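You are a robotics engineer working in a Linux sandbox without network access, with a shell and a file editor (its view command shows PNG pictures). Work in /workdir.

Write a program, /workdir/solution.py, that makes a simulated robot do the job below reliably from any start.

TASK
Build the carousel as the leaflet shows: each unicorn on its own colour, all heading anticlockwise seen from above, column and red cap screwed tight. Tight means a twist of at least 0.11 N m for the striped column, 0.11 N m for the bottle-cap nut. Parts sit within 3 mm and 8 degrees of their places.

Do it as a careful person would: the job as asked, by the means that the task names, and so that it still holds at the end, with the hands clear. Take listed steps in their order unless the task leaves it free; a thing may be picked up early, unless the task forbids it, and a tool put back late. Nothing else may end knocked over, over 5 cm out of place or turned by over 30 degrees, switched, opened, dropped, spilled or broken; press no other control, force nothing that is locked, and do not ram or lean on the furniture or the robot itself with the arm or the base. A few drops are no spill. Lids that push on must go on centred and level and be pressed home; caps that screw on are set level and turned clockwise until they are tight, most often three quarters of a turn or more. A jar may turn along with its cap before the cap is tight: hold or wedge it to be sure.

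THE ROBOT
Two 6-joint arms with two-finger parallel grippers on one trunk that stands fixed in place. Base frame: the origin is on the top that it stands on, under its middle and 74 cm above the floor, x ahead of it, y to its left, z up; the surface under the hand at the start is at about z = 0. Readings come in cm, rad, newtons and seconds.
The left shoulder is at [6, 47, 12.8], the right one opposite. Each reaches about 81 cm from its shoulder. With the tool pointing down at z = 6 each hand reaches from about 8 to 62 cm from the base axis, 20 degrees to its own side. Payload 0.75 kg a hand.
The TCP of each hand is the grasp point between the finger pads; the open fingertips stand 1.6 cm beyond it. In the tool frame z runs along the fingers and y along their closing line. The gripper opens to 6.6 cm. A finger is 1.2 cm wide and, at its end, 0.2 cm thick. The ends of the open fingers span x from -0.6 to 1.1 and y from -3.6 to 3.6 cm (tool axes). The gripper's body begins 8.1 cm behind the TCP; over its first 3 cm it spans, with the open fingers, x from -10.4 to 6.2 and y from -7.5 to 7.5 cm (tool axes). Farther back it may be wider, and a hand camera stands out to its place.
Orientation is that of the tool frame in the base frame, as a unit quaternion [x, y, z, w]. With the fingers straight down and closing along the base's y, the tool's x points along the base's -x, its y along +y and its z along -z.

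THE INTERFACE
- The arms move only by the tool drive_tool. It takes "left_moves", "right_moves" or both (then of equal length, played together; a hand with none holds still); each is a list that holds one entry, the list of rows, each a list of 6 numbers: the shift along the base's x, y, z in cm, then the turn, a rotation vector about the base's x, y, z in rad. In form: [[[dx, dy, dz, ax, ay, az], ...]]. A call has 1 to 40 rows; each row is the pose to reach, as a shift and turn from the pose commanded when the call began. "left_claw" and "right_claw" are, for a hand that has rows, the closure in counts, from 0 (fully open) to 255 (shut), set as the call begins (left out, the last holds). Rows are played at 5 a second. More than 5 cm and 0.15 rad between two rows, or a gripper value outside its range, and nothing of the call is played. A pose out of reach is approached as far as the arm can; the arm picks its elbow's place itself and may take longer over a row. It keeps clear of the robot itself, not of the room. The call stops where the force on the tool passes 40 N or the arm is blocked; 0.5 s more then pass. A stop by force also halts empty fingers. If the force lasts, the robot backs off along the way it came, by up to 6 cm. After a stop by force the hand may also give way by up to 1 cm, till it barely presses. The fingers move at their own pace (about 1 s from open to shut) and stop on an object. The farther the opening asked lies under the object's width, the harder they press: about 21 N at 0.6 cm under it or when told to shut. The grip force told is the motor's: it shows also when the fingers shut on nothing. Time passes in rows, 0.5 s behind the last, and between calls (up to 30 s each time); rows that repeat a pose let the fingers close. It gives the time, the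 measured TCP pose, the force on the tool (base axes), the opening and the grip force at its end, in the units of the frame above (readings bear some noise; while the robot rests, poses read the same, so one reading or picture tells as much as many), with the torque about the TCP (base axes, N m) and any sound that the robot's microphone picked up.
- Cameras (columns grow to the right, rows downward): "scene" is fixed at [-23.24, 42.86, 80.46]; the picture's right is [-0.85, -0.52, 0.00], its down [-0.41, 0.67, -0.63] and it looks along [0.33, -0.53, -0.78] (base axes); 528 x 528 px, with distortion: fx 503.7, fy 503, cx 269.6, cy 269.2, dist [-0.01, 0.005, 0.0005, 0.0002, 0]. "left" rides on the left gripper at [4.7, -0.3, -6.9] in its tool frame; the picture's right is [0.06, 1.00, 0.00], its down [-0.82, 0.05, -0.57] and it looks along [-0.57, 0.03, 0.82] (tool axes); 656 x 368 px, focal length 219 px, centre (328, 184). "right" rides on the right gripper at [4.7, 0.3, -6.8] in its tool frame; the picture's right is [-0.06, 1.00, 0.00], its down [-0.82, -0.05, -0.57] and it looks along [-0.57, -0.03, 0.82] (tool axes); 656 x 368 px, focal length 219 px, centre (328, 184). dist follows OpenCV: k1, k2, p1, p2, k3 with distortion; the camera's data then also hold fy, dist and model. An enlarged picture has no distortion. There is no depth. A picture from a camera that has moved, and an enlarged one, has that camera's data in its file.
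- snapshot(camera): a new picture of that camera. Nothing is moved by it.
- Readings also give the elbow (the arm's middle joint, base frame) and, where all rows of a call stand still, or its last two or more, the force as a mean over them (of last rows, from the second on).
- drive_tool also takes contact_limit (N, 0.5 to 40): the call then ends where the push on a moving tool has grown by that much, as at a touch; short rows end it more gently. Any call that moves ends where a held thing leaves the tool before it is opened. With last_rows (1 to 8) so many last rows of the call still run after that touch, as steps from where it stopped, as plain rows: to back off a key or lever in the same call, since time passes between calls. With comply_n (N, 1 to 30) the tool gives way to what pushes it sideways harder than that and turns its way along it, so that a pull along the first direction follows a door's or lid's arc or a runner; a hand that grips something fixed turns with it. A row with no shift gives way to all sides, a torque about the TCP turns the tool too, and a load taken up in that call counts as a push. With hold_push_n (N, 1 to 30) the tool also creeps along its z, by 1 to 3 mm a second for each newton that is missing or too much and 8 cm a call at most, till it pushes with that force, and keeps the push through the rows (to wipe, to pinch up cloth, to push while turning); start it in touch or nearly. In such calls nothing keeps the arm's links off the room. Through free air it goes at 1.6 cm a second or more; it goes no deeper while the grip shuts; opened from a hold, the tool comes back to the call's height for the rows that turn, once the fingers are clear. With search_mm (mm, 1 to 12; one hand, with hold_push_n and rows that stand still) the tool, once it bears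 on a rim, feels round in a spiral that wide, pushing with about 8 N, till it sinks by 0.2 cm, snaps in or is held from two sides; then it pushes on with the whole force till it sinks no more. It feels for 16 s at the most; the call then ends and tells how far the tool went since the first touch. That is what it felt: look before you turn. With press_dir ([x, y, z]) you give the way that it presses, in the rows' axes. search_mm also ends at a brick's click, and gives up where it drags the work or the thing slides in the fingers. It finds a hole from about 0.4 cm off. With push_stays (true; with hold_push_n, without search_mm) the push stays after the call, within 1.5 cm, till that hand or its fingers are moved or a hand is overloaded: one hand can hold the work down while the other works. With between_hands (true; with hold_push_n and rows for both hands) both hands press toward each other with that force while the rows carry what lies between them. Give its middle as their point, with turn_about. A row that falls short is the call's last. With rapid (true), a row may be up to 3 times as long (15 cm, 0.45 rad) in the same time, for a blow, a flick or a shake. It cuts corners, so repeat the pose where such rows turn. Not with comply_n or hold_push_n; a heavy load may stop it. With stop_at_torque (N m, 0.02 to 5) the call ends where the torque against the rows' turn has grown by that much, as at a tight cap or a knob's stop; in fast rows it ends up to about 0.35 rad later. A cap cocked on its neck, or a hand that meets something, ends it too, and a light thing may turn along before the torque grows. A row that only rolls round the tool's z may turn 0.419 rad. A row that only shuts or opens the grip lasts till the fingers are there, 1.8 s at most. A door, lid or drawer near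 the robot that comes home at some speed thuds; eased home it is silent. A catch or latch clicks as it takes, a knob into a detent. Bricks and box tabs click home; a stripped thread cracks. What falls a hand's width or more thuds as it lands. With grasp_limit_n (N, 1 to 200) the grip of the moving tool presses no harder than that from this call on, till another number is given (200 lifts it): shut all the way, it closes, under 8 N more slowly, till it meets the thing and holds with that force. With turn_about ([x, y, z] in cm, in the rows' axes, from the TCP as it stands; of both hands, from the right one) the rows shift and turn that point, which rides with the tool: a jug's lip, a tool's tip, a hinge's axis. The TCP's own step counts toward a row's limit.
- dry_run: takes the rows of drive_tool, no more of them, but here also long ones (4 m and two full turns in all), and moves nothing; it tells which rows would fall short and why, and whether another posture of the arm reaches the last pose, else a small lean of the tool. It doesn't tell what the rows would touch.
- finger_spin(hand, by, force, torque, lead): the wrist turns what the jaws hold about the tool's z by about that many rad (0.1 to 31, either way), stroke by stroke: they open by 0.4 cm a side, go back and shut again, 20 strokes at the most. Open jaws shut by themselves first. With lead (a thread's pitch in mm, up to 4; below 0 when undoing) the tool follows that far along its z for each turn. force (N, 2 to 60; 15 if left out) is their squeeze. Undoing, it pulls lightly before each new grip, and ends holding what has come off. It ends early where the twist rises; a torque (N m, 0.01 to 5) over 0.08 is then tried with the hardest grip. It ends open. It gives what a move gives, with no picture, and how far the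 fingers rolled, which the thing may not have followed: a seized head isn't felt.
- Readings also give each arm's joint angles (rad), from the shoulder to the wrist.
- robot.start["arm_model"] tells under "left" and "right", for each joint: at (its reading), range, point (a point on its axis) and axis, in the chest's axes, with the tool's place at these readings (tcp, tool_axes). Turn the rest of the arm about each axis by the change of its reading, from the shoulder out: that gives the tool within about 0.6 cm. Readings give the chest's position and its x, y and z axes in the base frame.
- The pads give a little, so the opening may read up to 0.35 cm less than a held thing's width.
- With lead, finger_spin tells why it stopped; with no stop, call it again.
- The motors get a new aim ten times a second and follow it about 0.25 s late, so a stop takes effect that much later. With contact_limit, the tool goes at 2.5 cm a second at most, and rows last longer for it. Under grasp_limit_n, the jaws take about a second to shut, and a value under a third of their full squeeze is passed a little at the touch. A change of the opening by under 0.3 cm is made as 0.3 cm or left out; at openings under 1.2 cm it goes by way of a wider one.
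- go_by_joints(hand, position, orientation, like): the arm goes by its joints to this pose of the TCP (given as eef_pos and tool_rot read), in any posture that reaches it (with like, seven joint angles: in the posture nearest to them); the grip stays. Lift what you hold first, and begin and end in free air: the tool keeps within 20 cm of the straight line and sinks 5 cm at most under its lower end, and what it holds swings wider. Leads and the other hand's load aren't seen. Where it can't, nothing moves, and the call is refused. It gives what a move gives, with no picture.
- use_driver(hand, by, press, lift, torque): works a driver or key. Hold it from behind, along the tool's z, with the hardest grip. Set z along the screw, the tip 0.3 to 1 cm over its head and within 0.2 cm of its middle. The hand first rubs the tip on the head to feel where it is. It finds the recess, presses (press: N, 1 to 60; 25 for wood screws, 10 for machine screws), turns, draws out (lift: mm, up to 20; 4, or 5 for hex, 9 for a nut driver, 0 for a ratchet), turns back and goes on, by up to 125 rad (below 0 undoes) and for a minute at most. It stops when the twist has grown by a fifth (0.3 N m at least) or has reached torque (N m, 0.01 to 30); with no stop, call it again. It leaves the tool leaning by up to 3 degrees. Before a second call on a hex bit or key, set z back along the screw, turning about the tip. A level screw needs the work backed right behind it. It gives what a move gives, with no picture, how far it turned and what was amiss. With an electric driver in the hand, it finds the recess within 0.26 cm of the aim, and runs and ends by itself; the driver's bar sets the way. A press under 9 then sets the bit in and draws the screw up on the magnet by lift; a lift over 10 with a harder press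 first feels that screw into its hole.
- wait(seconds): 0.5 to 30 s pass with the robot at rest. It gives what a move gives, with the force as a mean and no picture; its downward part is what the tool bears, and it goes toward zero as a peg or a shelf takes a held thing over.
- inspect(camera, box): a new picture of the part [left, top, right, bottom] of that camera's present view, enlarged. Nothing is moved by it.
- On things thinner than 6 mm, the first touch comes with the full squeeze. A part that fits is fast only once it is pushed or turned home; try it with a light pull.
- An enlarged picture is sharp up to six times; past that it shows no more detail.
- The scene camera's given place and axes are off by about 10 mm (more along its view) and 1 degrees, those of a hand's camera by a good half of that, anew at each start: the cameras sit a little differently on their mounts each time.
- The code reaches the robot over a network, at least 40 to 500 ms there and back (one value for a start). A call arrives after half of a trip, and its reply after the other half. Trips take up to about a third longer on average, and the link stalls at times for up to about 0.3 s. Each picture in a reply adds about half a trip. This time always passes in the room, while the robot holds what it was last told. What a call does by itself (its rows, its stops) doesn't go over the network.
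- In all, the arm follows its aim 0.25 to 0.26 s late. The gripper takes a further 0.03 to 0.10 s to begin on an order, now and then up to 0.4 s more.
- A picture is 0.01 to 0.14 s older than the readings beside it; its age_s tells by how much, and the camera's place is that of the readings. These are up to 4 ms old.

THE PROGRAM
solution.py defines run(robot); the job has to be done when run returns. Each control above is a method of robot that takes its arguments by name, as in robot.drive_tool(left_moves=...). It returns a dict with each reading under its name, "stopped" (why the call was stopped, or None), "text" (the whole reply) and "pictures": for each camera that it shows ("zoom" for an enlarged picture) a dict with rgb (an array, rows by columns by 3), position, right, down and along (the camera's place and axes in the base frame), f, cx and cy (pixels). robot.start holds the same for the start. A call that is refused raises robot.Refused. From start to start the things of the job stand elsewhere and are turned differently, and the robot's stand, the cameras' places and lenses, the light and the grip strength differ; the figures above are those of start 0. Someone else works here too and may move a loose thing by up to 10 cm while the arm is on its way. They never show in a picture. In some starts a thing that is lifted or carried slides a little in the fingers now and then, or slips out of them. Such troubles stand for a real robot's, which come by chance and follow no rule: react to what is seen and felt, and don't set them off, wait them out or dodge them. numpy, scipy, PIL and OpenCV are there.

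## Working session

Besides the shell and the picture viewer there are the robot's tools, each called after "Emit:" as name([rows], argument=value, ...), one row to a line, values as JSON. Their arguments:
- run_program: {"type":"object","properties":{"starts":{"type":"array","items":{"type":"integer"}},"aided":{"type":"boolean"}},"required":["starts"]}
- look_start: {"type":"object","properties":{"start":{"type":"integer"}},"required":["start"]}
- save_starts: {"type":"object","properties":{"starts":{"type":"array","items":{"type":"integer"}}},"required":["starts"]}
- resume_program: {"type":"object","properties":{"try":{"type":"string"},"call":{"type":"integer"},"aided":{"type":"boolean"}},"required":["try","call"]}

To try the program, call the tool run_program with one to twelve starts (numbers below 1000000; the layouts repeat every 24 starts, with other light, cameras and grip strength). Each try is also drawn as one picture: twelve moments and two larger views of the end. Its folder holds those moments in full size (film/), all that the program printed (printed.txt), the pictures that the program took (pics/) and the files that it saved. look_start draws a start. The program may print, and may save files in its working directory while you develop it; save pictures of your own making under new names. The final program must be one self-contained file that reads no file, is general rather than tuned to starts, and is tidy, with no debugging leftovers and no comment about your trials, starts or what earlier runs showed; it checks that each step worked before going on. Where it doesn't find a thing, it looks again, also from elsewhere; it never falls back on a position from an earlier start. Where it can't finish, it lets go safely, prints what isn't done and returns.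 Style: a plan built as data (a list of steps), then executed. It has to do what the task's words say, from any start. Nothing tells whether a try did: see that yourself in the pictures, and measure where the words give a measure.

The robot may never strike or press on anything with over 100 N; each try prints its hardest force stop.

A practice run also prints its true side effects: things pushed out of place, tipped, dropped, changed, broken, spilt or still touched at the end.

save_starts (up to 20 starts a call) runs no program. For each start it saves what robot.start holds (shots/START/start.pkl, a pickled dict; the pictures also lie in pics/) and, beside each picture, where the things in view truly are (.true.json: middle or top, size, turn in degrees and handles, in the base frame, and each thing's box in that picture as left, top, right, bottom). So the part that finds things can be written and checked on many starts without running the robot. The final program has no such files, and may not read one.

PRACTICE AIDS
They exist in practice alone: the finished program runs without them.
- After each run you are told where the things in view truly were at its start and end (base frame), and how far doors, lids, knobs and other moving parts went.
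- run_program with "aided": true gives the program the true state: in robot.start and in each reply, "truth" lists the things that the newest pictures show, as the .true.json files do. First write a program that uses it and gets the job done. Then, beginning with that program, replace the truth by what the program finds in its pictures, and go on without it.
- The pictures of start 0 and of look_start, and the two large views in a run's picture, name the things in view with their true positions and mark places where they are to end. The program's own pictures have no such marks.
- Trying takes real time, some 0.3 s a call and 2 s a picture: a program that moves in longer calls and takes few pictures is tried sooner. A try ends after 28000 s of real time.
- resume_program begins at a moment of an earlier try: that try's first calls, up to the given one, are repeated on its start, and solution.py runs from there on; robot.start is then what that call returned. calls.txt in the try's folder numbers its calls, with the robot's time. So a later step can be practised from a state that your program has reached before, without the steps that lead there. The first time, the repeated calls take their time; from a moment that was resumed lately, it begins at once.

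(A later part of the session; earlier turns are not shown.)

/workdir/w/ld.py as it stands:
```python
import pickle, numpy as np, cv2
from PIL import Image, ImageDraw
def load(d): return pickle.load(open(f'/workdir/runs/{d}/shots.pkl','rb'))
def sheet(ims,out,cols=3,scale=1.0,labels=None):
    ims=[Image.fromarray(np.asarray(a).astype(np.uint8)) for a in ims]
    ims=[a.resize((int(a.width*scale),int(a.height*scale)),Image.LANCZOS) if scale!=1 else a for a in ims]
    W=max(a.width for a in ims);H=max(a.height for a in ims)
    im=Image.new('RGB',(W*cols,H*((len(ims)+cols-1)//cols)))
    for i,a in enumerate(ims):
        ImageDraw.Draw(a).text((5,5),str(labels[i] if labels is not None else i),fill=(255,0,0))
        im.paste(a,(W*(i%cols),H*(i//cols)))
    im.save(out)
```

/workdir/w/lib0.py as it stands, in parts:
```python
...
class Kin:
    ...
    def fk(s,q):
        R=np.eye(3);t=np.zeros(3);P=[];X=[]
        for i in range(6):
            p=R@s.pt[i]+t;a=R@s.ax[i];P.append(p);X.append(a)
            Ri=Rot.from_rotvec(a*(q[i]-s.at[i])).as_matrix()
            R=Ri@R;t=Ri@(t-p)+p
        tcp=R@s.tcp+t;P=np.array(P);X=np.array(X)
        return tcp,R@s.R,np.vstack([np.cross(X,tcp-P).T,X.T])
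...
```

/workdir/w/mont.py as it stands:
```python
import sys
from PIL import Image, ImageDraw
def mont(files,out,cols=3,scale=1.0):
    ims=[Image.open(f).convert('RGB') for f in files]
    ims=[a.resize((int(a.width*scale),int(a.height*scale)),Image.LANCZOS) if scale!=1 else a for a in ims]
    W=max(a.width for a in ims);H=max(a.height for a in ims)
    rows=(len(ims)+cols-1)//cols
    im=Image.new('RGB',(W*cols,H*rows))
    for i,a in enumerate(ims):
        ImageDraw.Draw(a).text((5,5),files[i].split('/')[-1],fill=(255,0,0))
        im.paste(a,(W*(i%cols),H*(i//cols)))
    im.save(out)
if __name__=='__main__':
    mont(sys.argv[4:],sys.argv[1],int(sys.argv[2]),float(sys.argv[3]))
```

```bash
cd /workdir; ls start0 start0/pics shots/0 shots/0/pics pics; cat shots/0/pics/*scene.true.json | head -150; python -c "
import pickle
s=pickle.load(open('shots/0/start.pkl','rb'))
print({k:v for k,v in s.items() if k not in ('pictures','text')})
"
```

```text
pics:

shots/0:
pics
start.pkl

shots/0/pics:
000_left.json
000_left.png
000_left.true.json
000_right.json
000_right.png
000_right.true.json
000_scene.json
000_scene.png
000_scene.true.json

start0:
pics

start0/pics:
000_left.json
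000_left.png
000_right.json
000_right.png
000_scene.json
000_scene.png
{"time_s": 0.0, "things": [{"name": "carousel base", "centre": [17.3, -3.3, 3.8], "size": [16.0, 16.0, 7.6], "yaw": 42.0, "tilt": 0, "foot_top_z": [0.0, 7.6], "box": [176, 257, 258, 327]}, {"name": "wooden spacer", "centre": [-1.3, 25.5, 1.2], "size": [2.6, 2.6, 1.4], "yaw": 87.0, "tilt": 24, "foot_top_z": [0.0, 2.3], "box": [201, 459, 219, 478]}, {"name": "carousel deck", "centre": [4.5, -29.4, 1.6], "size": [13.8, 13.9, 2.0], "yaw": 94.0, "tilt": 0, "foot_top_z": [0.6, 2.6], "box": [303, 208, 368, 257]}, {"name": "pink carousel unicorn", "centre": [8.5, 24.2, 4.2], "size": [4.8, 0.4, 7.1], "yaw": -95.0, "tilt": 1, "foot_top_z": [0.6, 7.7], "box": [149, 402, 172, 437]}, {"name": "yellow carousel unicorn", "centre": [2.5, 24.7, 4.2], "size": [4.8, 0.4, 7.1], "yaw": -95.0, "tilt": 1, "foot_top_z": [0.6, 7.7], "box": [178, 424, 201, 459]}, {"name": "green carousel unicorn", "centre": [14.5, 23.7, 4.2], "size": [4.8, 0.4, 7.1], "yaw": -95.0, "tilt": 1, "foot_top_z": [0.6, 7.7], "box": [121, 382, 144, 415]}, {"name": "blue carousel unicorn", "centre": [7.8, 15.2, 4.2], "size": [4.8, 0.4, 7.1], "yaw": -95.0, "tilt": 1, "foot_top_z": [0.6, 7.7], "box": [188, 360, 208, 393]}, {"name": "purple carousel unicorn", "centre": [13.7, 14.8, 4.2], "size": [4.8, 0.4, 7.1], "yaw": -95.0, "tilt": 1, "foot_top_z": [0.6, 7.7], "box": [161, 341, 182, 374]}, {"name": "striped canopy", "centre": [21.7, -31.0, 3.0], "size": [14.4, 14.4, 4.8], "yaw": -88.0, "tilt": 0, "foot_top_z": [0.6, 5.4], "box": [239, 177, 302, 224]}, {"name": "striped column", "centre": [21.8, 14.1, 6.8], "size": [2.5, 2.5, 12.4], "yaw": 85.0, "tilt": 0, "foot_top_z": [0.6, 13.0], "box": [124, 307, 149, 354]}, {"name": "bottle-cap nut", "centre": [21.6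, 26.8, 1.3], "size": [3.0, 3.0, 1.4], "yaw": 143.0, "tilt": 0, "foot_top_z": [0.6, 2.1], "box": [82, 393, 103, 413]}, {"name": "carousel leaflet", "centre": [46.6, -3.6, 13.3], "size": [42.0, 19.3, 26.5], "yaw": -101.0, "tilt": 0, "foot_top_z": [0.0, 26.5], "box": [10, 90, 208, 322]}, {"name": "canopy board", "centre": [12.0, -25.9, 0.3], "size": [17.0, 33.0, 0.6], "yaw": -91.0, "tilt": 0, "foot_top_z": [0.0, 0.6], "box": [213, 200, 383, 290]}, {"name": "rider board", "centre": [12.7, 19.4, 1.1], "size": [17.0, 28.0, 2.1], "yaw": -95.0, "tilt": 0, "foot_top_z": [0.0, 2.1], "box": [70, 321, 260, 488]}]}{'stopped': None, 'time': 0.0, 'left_eef_pos': [33.5, 11.62, 25.48], 'left_tool_rot': [0.001, 1.0, 0.005, -0.004], 'left_wrist_force': [1.4, -0.4, 0.2], 'left_wrist_torque': [0.03, -0.02, 0.0], 'left_opening': 6.6, 'left_grasp_force': 0.0, 'left_joint angles': [0.911, 0.347, 0.0, 1.007, 0.0, 1.801, 0.908], 'left_elbow': [15.7, 34.5, 38.99], 'right_eef_pos': [32.76, -13.35, 22.13], 'right_tool_rot': [-0.001, 1.0, -0.004, -0.003], 'right_wrist_force': [-0.4, -0.2, -0.4], 'right_wrist_torque': [-0.02, 0.01, -0.03], 'right_opening': 6.6, 'right_grasp_force': 0.0, 'right_joint angles': [0.899, 0.253, 0.0, 1.258, 0.002, 1.642, 0.895], 'right_elbow': [14.3, -36.61, 40.3], 'chest position': [-0.0, -0.03, 12.8], 'chest axes': [[1.0, 0.0, 0.0], [0.0, 1.0, 0.0], [0.0, 0.0, 1.0]], 'arm_model': {'left': {'at': [0.91054, 0.34645, 0.0, 1.00705, -0.00017, 1.80101, 0.90809], 'range': [[-3.05433, 3.05433], [-1.81514, 1.22173], [0.0, 0.0], [0.03491, 3.10669], [-3.05433, 3.05433], [-1.8326, 2.19911], [-3.05433, 3.05433]], 'point': [[6.0, 47.0, -4.8], [6.0, 47.0, 0.0], [6.0, 47.0, 0.0], [15.68, 34.53, 26.2], [27.66, 19.1, 30.51], [33.65, 11.39, 32.66], [33.57, 11.5, 22.19]], 'axis': [[0.0, 0.0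, -1.0], [0.7898, 0.6133, 0.0], [0.0, 0.0, 0.0], [0.7898, 0.6133, 0.0], [-0.5989, 0.7713, -0.2155], [0.7898, 0.6134, 0.0002], [0.0078, -0.0104, 0.9999]], 'slides': [False, False, False, False, False, False, False], 'tcp': [33.5, 11.6, 12.69], 'tool_axes': [[-1.0, 0.0016, 0.007], [0.0017, 0.9999, 0.0104], [-0.007, 0.0104, -0.9999]]}, 'right': {'at': [0.89867, 0.25377, 0.0, 1.25838, 0.00105, 1.64201, 0.89588], 'range': [[-3.05433, 3.05433], [-1.81514, 1.22173], [0.0, 0.0], [0.03491, 3.10669], [-3.05433, 3.05433], [-1.8326, 2.19911], [-3.05433, 3.05433]], 'point': [[6.0, -47.0, -4.8], [6.0, -47.0, 0.0], [6.0, -47.0, 0.0], [14.28, -36.59, 27.55], [26.71, -20.97, 28.72], [32.93, -13.16, 29.31], [32.84, -13.26, 18.83]], 'axis': [[0.0, 0.0, 1.0], [-0.7825, 0.6226, 0.0], [0.0, 0.0, 0.0], [-0.7825, 0.6226, 0.0], [0.6216, 0.7812, 0.0586], [-0.7825, 0.6226, 0.001], [-0.0086, -0.0091, -0.9999]], 'slides': [False, False, False, False, False, False, False], 'tcp': [32.76, -13.34, 9.33], 'tool_axes': [[-1.0, -0.0021, 0.0078], [-0.0022, 1.0, -0.0091], [-0.0078, -0.0091, -0.9999]]}}}
```

View /workdir/start0/pics/000_scene.png

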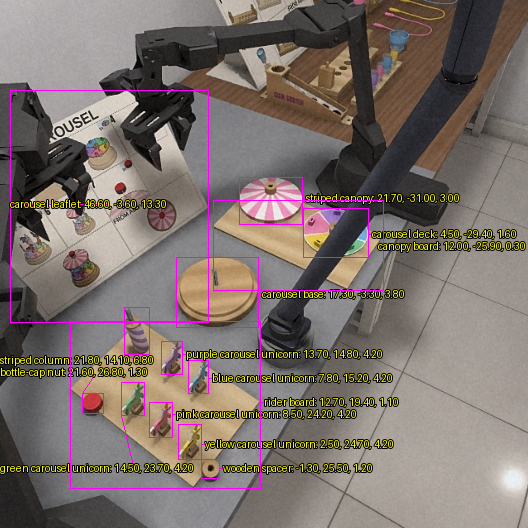

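View /workdir/runs/006_start1/film.png

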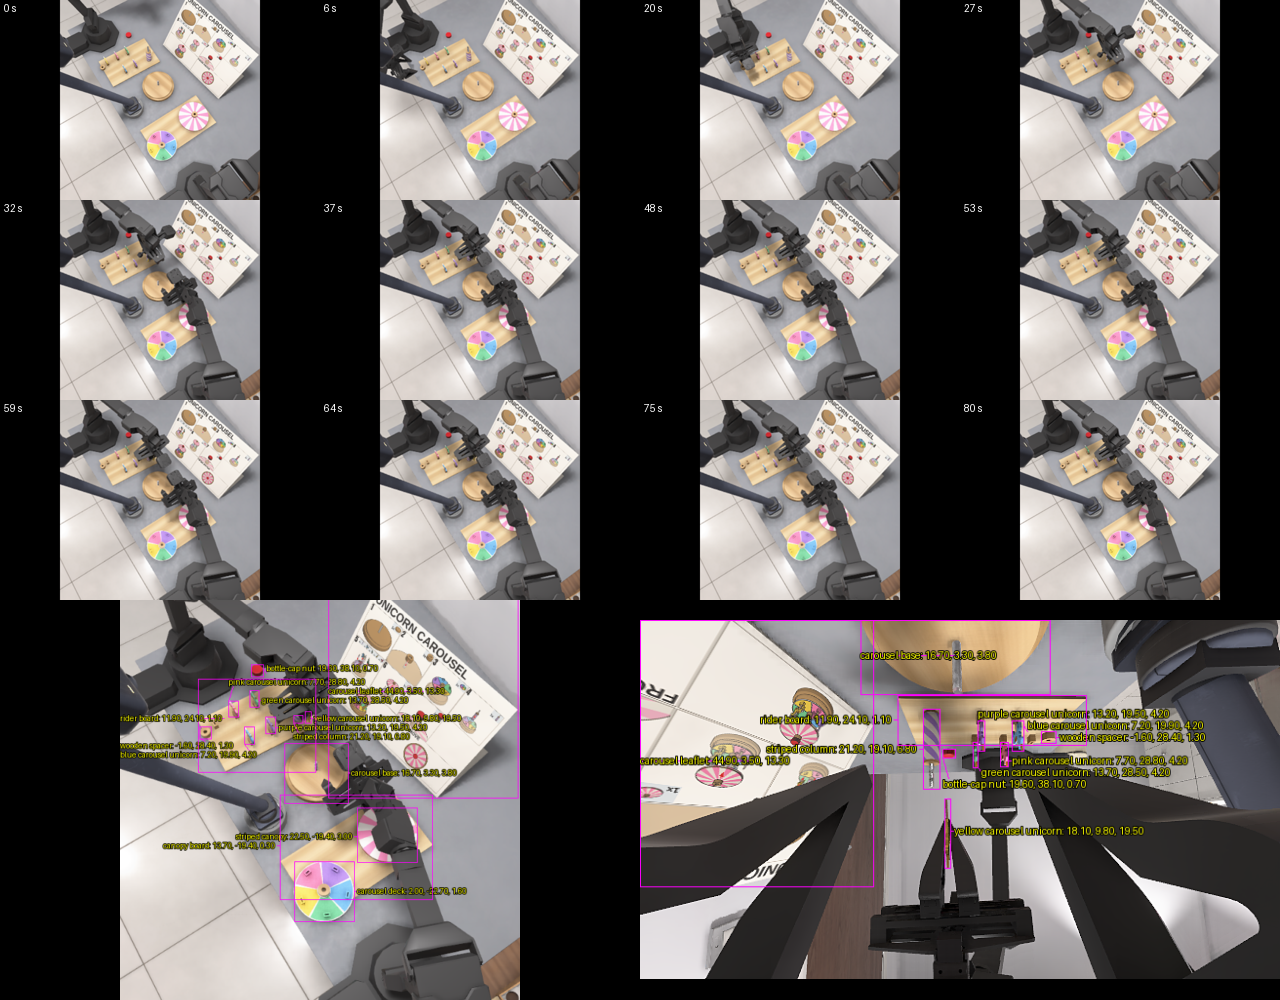

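```bash
cd /workdir/w; python -c "
from ld import *
D=load('006_start1');S=D['shots']
print([(i,s['tag'],s['cam']) for i,s in enumerate(S)])
sheet([S[i]['rgb'] for i in (0,1,2,3,4,5,9,10,12,13)],'a.png',2,1.0,(0,1,2,3,4,5,9,10,12,13))
"
```

```text
[(0, '', 'left'), (1, '', 'left'), (2, '', 'left'), (3, '', 'left'), (4, '', 'left'), (5, '', 'left'), (6, '', 'left'), (7, '', 'left'), (8, '', 'left'), (9, '', 'right'), (10, '', 'right'), (11, '', 'right'), (12, '', 'right'), (13, '', 'right'), (14, '', 'right')]
```

View /workdir/w/a.png

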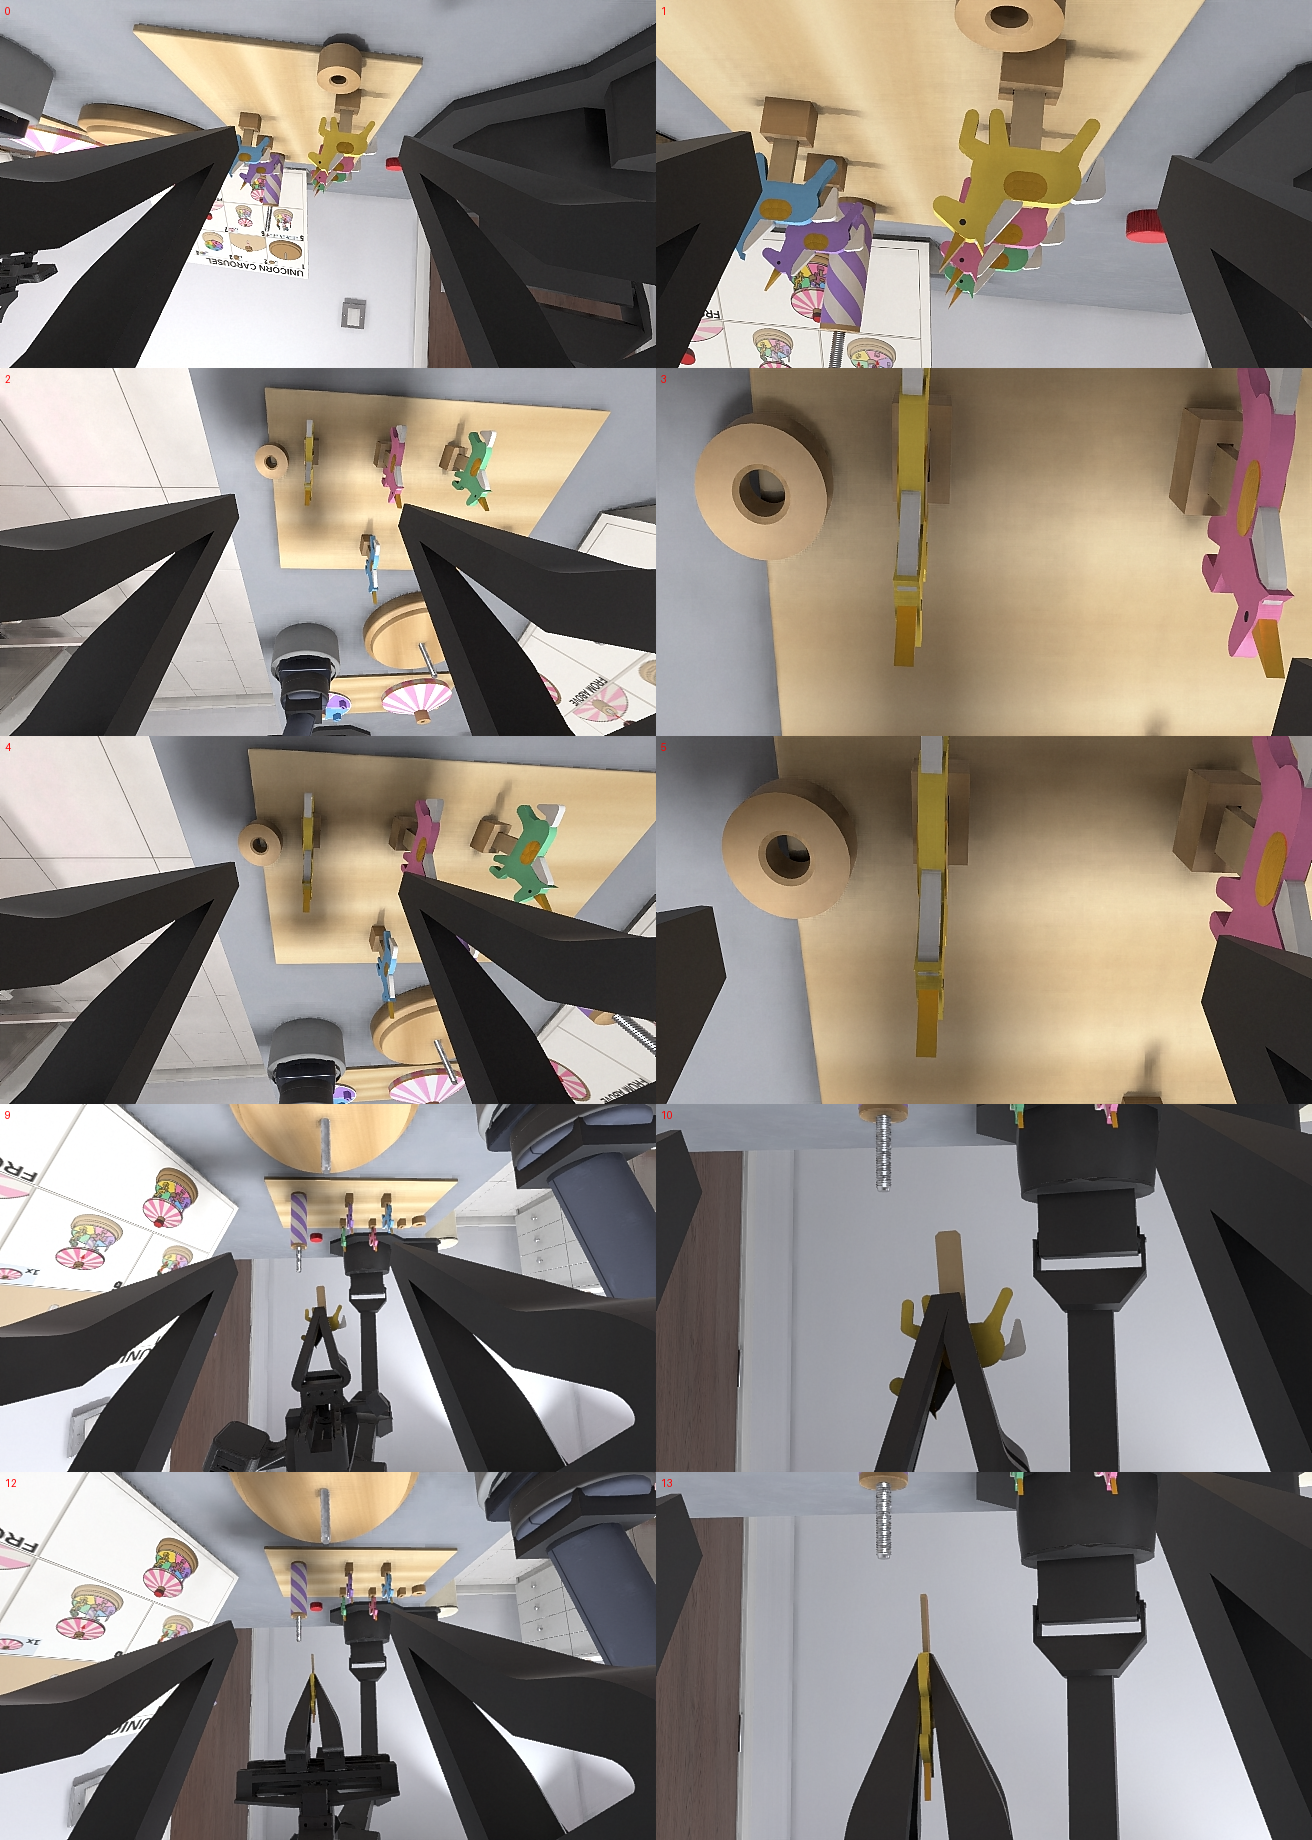

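```bash
cd /workdir/w; cat > lay.py <<'E'
import json,glob,numpy as np
def layout(k):
    T={}
    for f in glob.glob(f'/workdir/shots/{k}/pics/*.true.json'):
        for x in json.load(open(f))['things']: T[x['name']]=x
    return T
if __name__=='__main__':
  for k in range(24):
    T=layout(k); g=lambda n:np.array(T[n]['centre'][:2]) if n in T else np.array([np.nan]*2)
    b=g('carousel base'); L=np.array([6,47]);R=np.array([6,-47])
    lf=T.get('carousel leaflet'); a=np.radians(lf['yaw']); u=np.array([np.cos(a),np.sin(a)]); v=np.array([-u[1],u[0]])
    cs=[g('carousel leaflet')+su*21*u+sv*9.65*v for su in (-1,1) for sv in (-1,1)]
    cs=sorted(cs,key=lambda c:abs(c[0]))[:2]
    sp=g('wooden spacer'); others={n:np.linalg.norm(g(n)-sp) for n in T if ('unicorn' in n or 'column' in n or 'nut' in n)}
    n=min(others,key=others.get)
    print(k,'base',b,'dL %.1f dR %.1f'%(np.linalg.norm(b-L),np.linalg.norm(b-R)),'leaf',np.round(cs,0).tolist(),'sp',sp,n.split()[0],round(others[n],1),'nut',g('bottle-cap nut'))
E
python lay.py; python -c "
from ld import *
D=load('007_start1');print([(s['opening']) for s in D['shots'] if s['tag']=='claw']); print({k:v for k,v in D['shots'][0].items() if k!='rgb'})
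from lib0 import *
K=Kin(D['start']['arm_model']['left'],np.array(D['start']['chest position']))
for s in D['shots'][:21:2]:
    p,R,J=K.fk(s['q']); print((p-s['pose'][0]).round(2), np.degrees(Rot.from_matrix(R@s['pose'][1].T).as_rotvec()).round(2))
"; python mont.py a.png 6 0.42 $(for k in $(seq 0 23); do echo ../shots/$k/pics/000_scene.png; done)
```

```text
0 base [17.3 -3.3] dL 51.6 dR 45.1 leaf [[33.0, -22.0], [41.0, 19.0]] sp [-1.3 25.5] yellow 3.9 nut [21.6 26.8]
1 base [16.7  3.3] dL 45.0 dR 51.4 leaf [[32.0, 23.0], [39.0, -19.0]] sp [-2.  27.8] yellow 3.3 nut [19.6 38.1]
2 base [19.3  0. ] dL 48.8 dR 48.8 leaf [[31.0, -15.0], [36.0, 26.0]] sp [-1.8 22.2] yellow 5.5 nut [ 8.3 33.7]
3 base [15.6 -1.5] dL 49.4 dR 46.5 leaf [[33.0, -21.0], [42.0, 20.0]] sp [ 2.9 18.3] yellow 5.8 nut [23.6 33. ]
4 base [20.1 -2.1] dL 51.1 dR 47.1 leaf [[33.0, 13.0], [36.0, -29.0]] sp [-1.2 17.8] yellow 7.5 nut [10.6 32.6]
5 base [20.3 -2.3] dL 51.3 dR 46.9 leaf [[34.0, -26.0], [38.0, 15.0]] sp [17.1 22.8] green 3.4 nut [19.3 27.7]
6 base [19.  -2.5] dL 51.2 dR 46.4 leaf [[33.0, -24.0], [36.0, 18.0]] sp [19.  20.7] striped 5.3 nut [16.6 33.9]
7 base [17.4  0.5] dL 47.9 dR 48.8 leaf [[31.0, 22.0], [40.0, -19.0]] sp [-0.6 30.2] yellow 4.6 nut [22.1 38.7]
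8 base [17.2 -5.9] dL 54.1 dR 42.6 leaf [[32.0, 23.0], [35.0, -19.0]] sp [ 0.3 12.9] blue 9.4 nut [23.6 28.2]
9 base [19.6 -3.3] dL 52.1 dR 45.8 leaf [[32.0, -15.0], [42.0, 25.0]] sp [ 0.8 18.1] yellow 6.1 nut [16.4 29.4]
10 base [21.3 -2.6] dL 51.9 dR 47.0 leaf [[34.0, 34.0], [34.0, -8.0]] sp [20.7 15.2] striped 5.0 nut [19.6 37. ]
11 base [18.6 -2.9] dL 51.5 dR 45.9 leaf [[32.0, 27.0], [38.0, -14.0]] sp [ 3.7 16.3] blue 4.4 nut [15.  31.8]
12 base [20.  -0.4] dL 49.4 dR 48.7 leaf [[33.0, 18.0], [33.0, -24.0]] sp [ 2.5 18.7] yellow 6.8 nut [19.9 27.6]
13 base [17.5 -1. ] dL 49.4 dR 47.4 leaf [[33.0, -17.0], [34.0, 25.0]] sp [-1.3 27.8] yellow 5.1 nut [20.8 26.9]
14 base [19.8 -4.8] dL 53.6 dR 44.4 leaf [[33.0, 22.0], [34.0, -20.0]] sp [21.6  9.9] striped 5.1 nut [13.8 33.3]
15 base [16.  4.] dL 44.1 dR 52.0 leaf [[32.0, -6.0], [40.0, 35.0]] sp [ 0.6 18.6] blue 5.7 nut [21. 39.]
16 base [16.2 -2.3] dL 50.3 dR 45.8 leaf [[35.0, 6.0], [35.0, -36.0]] sp [-1.7 16.7] blue 8.5 nut [18.5 26.6]
17 base [19.4 -2.9] dL 51.7 dR 46.1 leaf [[36.0, -25.0], [37.0, 17.0]] sp [17.7 17.5] purple 4.5 nut [18.2 31.1]
18 base [17.9 -0.4] dL 48.9 dR 48.1 leaf [[32.0, 20.0], [43.0, -20.0]] sp [ 3.2 12.2] blue 4.0 nut [14.2 32.5]
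19 base [16.6 -2.6] dL 50.7 dR 45.6 leaf [[35.0, 24.0], [38.0, -18.0]] sp [ 2.5 18.1] yellow 6.4 nut [14.3 32. ]
20 base [18.  -1.6] dL 50.1 dR 47.0 leaf [[33.0, -22.0], [40.0, 19.0]] sp [23.5 16. ] striped 4.4 nut [19.  27.4]
21 base [16.5 -3.1] dL 51.2 dR 45.1 leaf [[34.0, 10.0], [34.0, -32.0]] sp [ 2.5 20. ] blue 6.0 nut [22.1 28. ]
22 base [19.5 -3.7] dL 52.5 dR 45.4 leaf [[33.0, -30.0], [38.0, 12.0]] sp [21.5 23. ] striped 5.4 nut [19.1 27.8]
[4.51, 4.51, 2.51, 2.51, 6.6, 6.6, 4.51, 4.51, 2.51, 2.51, 6.55, 6.55]
{'position': array([15.26, -0.16, 26.74]), 'right': array([-0.6853,  0.7283,  0.0028]), 'down': array([0.594 , 0.5568, 0.5807]), 'along': array([ 0.4213,  0.3996, -0.8142]), 'f': 218.6, 'cx': 328.0, 'cy': 184.0, 'age_s': 0.019, 'tag': 'roll', 'cam': 'left', 'q': array([ 1.292,  0.344,  1.194, -0.005,  1.609,  1.986]), 'pose': (array([18.63,  3.21, 20.08]), array([[-0.76860105, -0.63971826,  0.00360282],
       [-0.63968223,  0.76860105,  0.00768601],
       [-0.00768601,  0.00360282, -0.99996397]])), 'opening': 6.6}
[ 0.01 -0.02 -0.02] [-0.04 -0.02  0.05]
[-0.03 -0.    0.01] [ 0.07 -0.04 -0.1 ]
[ 0.01 -0.01 -0.04] [0.03 0.08 0.  ]
[ 0.02 -0.02 -0.03] [ 0.06 -0.03  0.  ]
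[ 0.02 -0.01  0.02] [-0.05 -0.06  0.  ]
[-0.01  0.04  0.02] [ 0.   -0.05  0.  ]
[-0.03 -0.01  0.01] [ 0.03 -0.03 -0.03]
[ 0.02 -0.02  0.04] [ 0.07 -0.06  0.04]
[0.   0.   0.01] [0.09 0.07 0.07]
[ 0.02 -0.01  0.01] [-0.15  0.   -0.03]
[ 0.01 -0.    0.07] [-0.05 -0.03 -0.1 ]Traceback (most recent call last):
  File "/workdir/w/lay.py", line 11, in <module>
    lf=T.get('carousel leaflet'); a=np.radians(lf['yaw']); u=np.array([np.cos(a),np.sin(a)]); v=np.array([-u[1],u[0]])
                                               ~~^^^^^^^
TypeError: 'NoneType' object is not subscriptable
```

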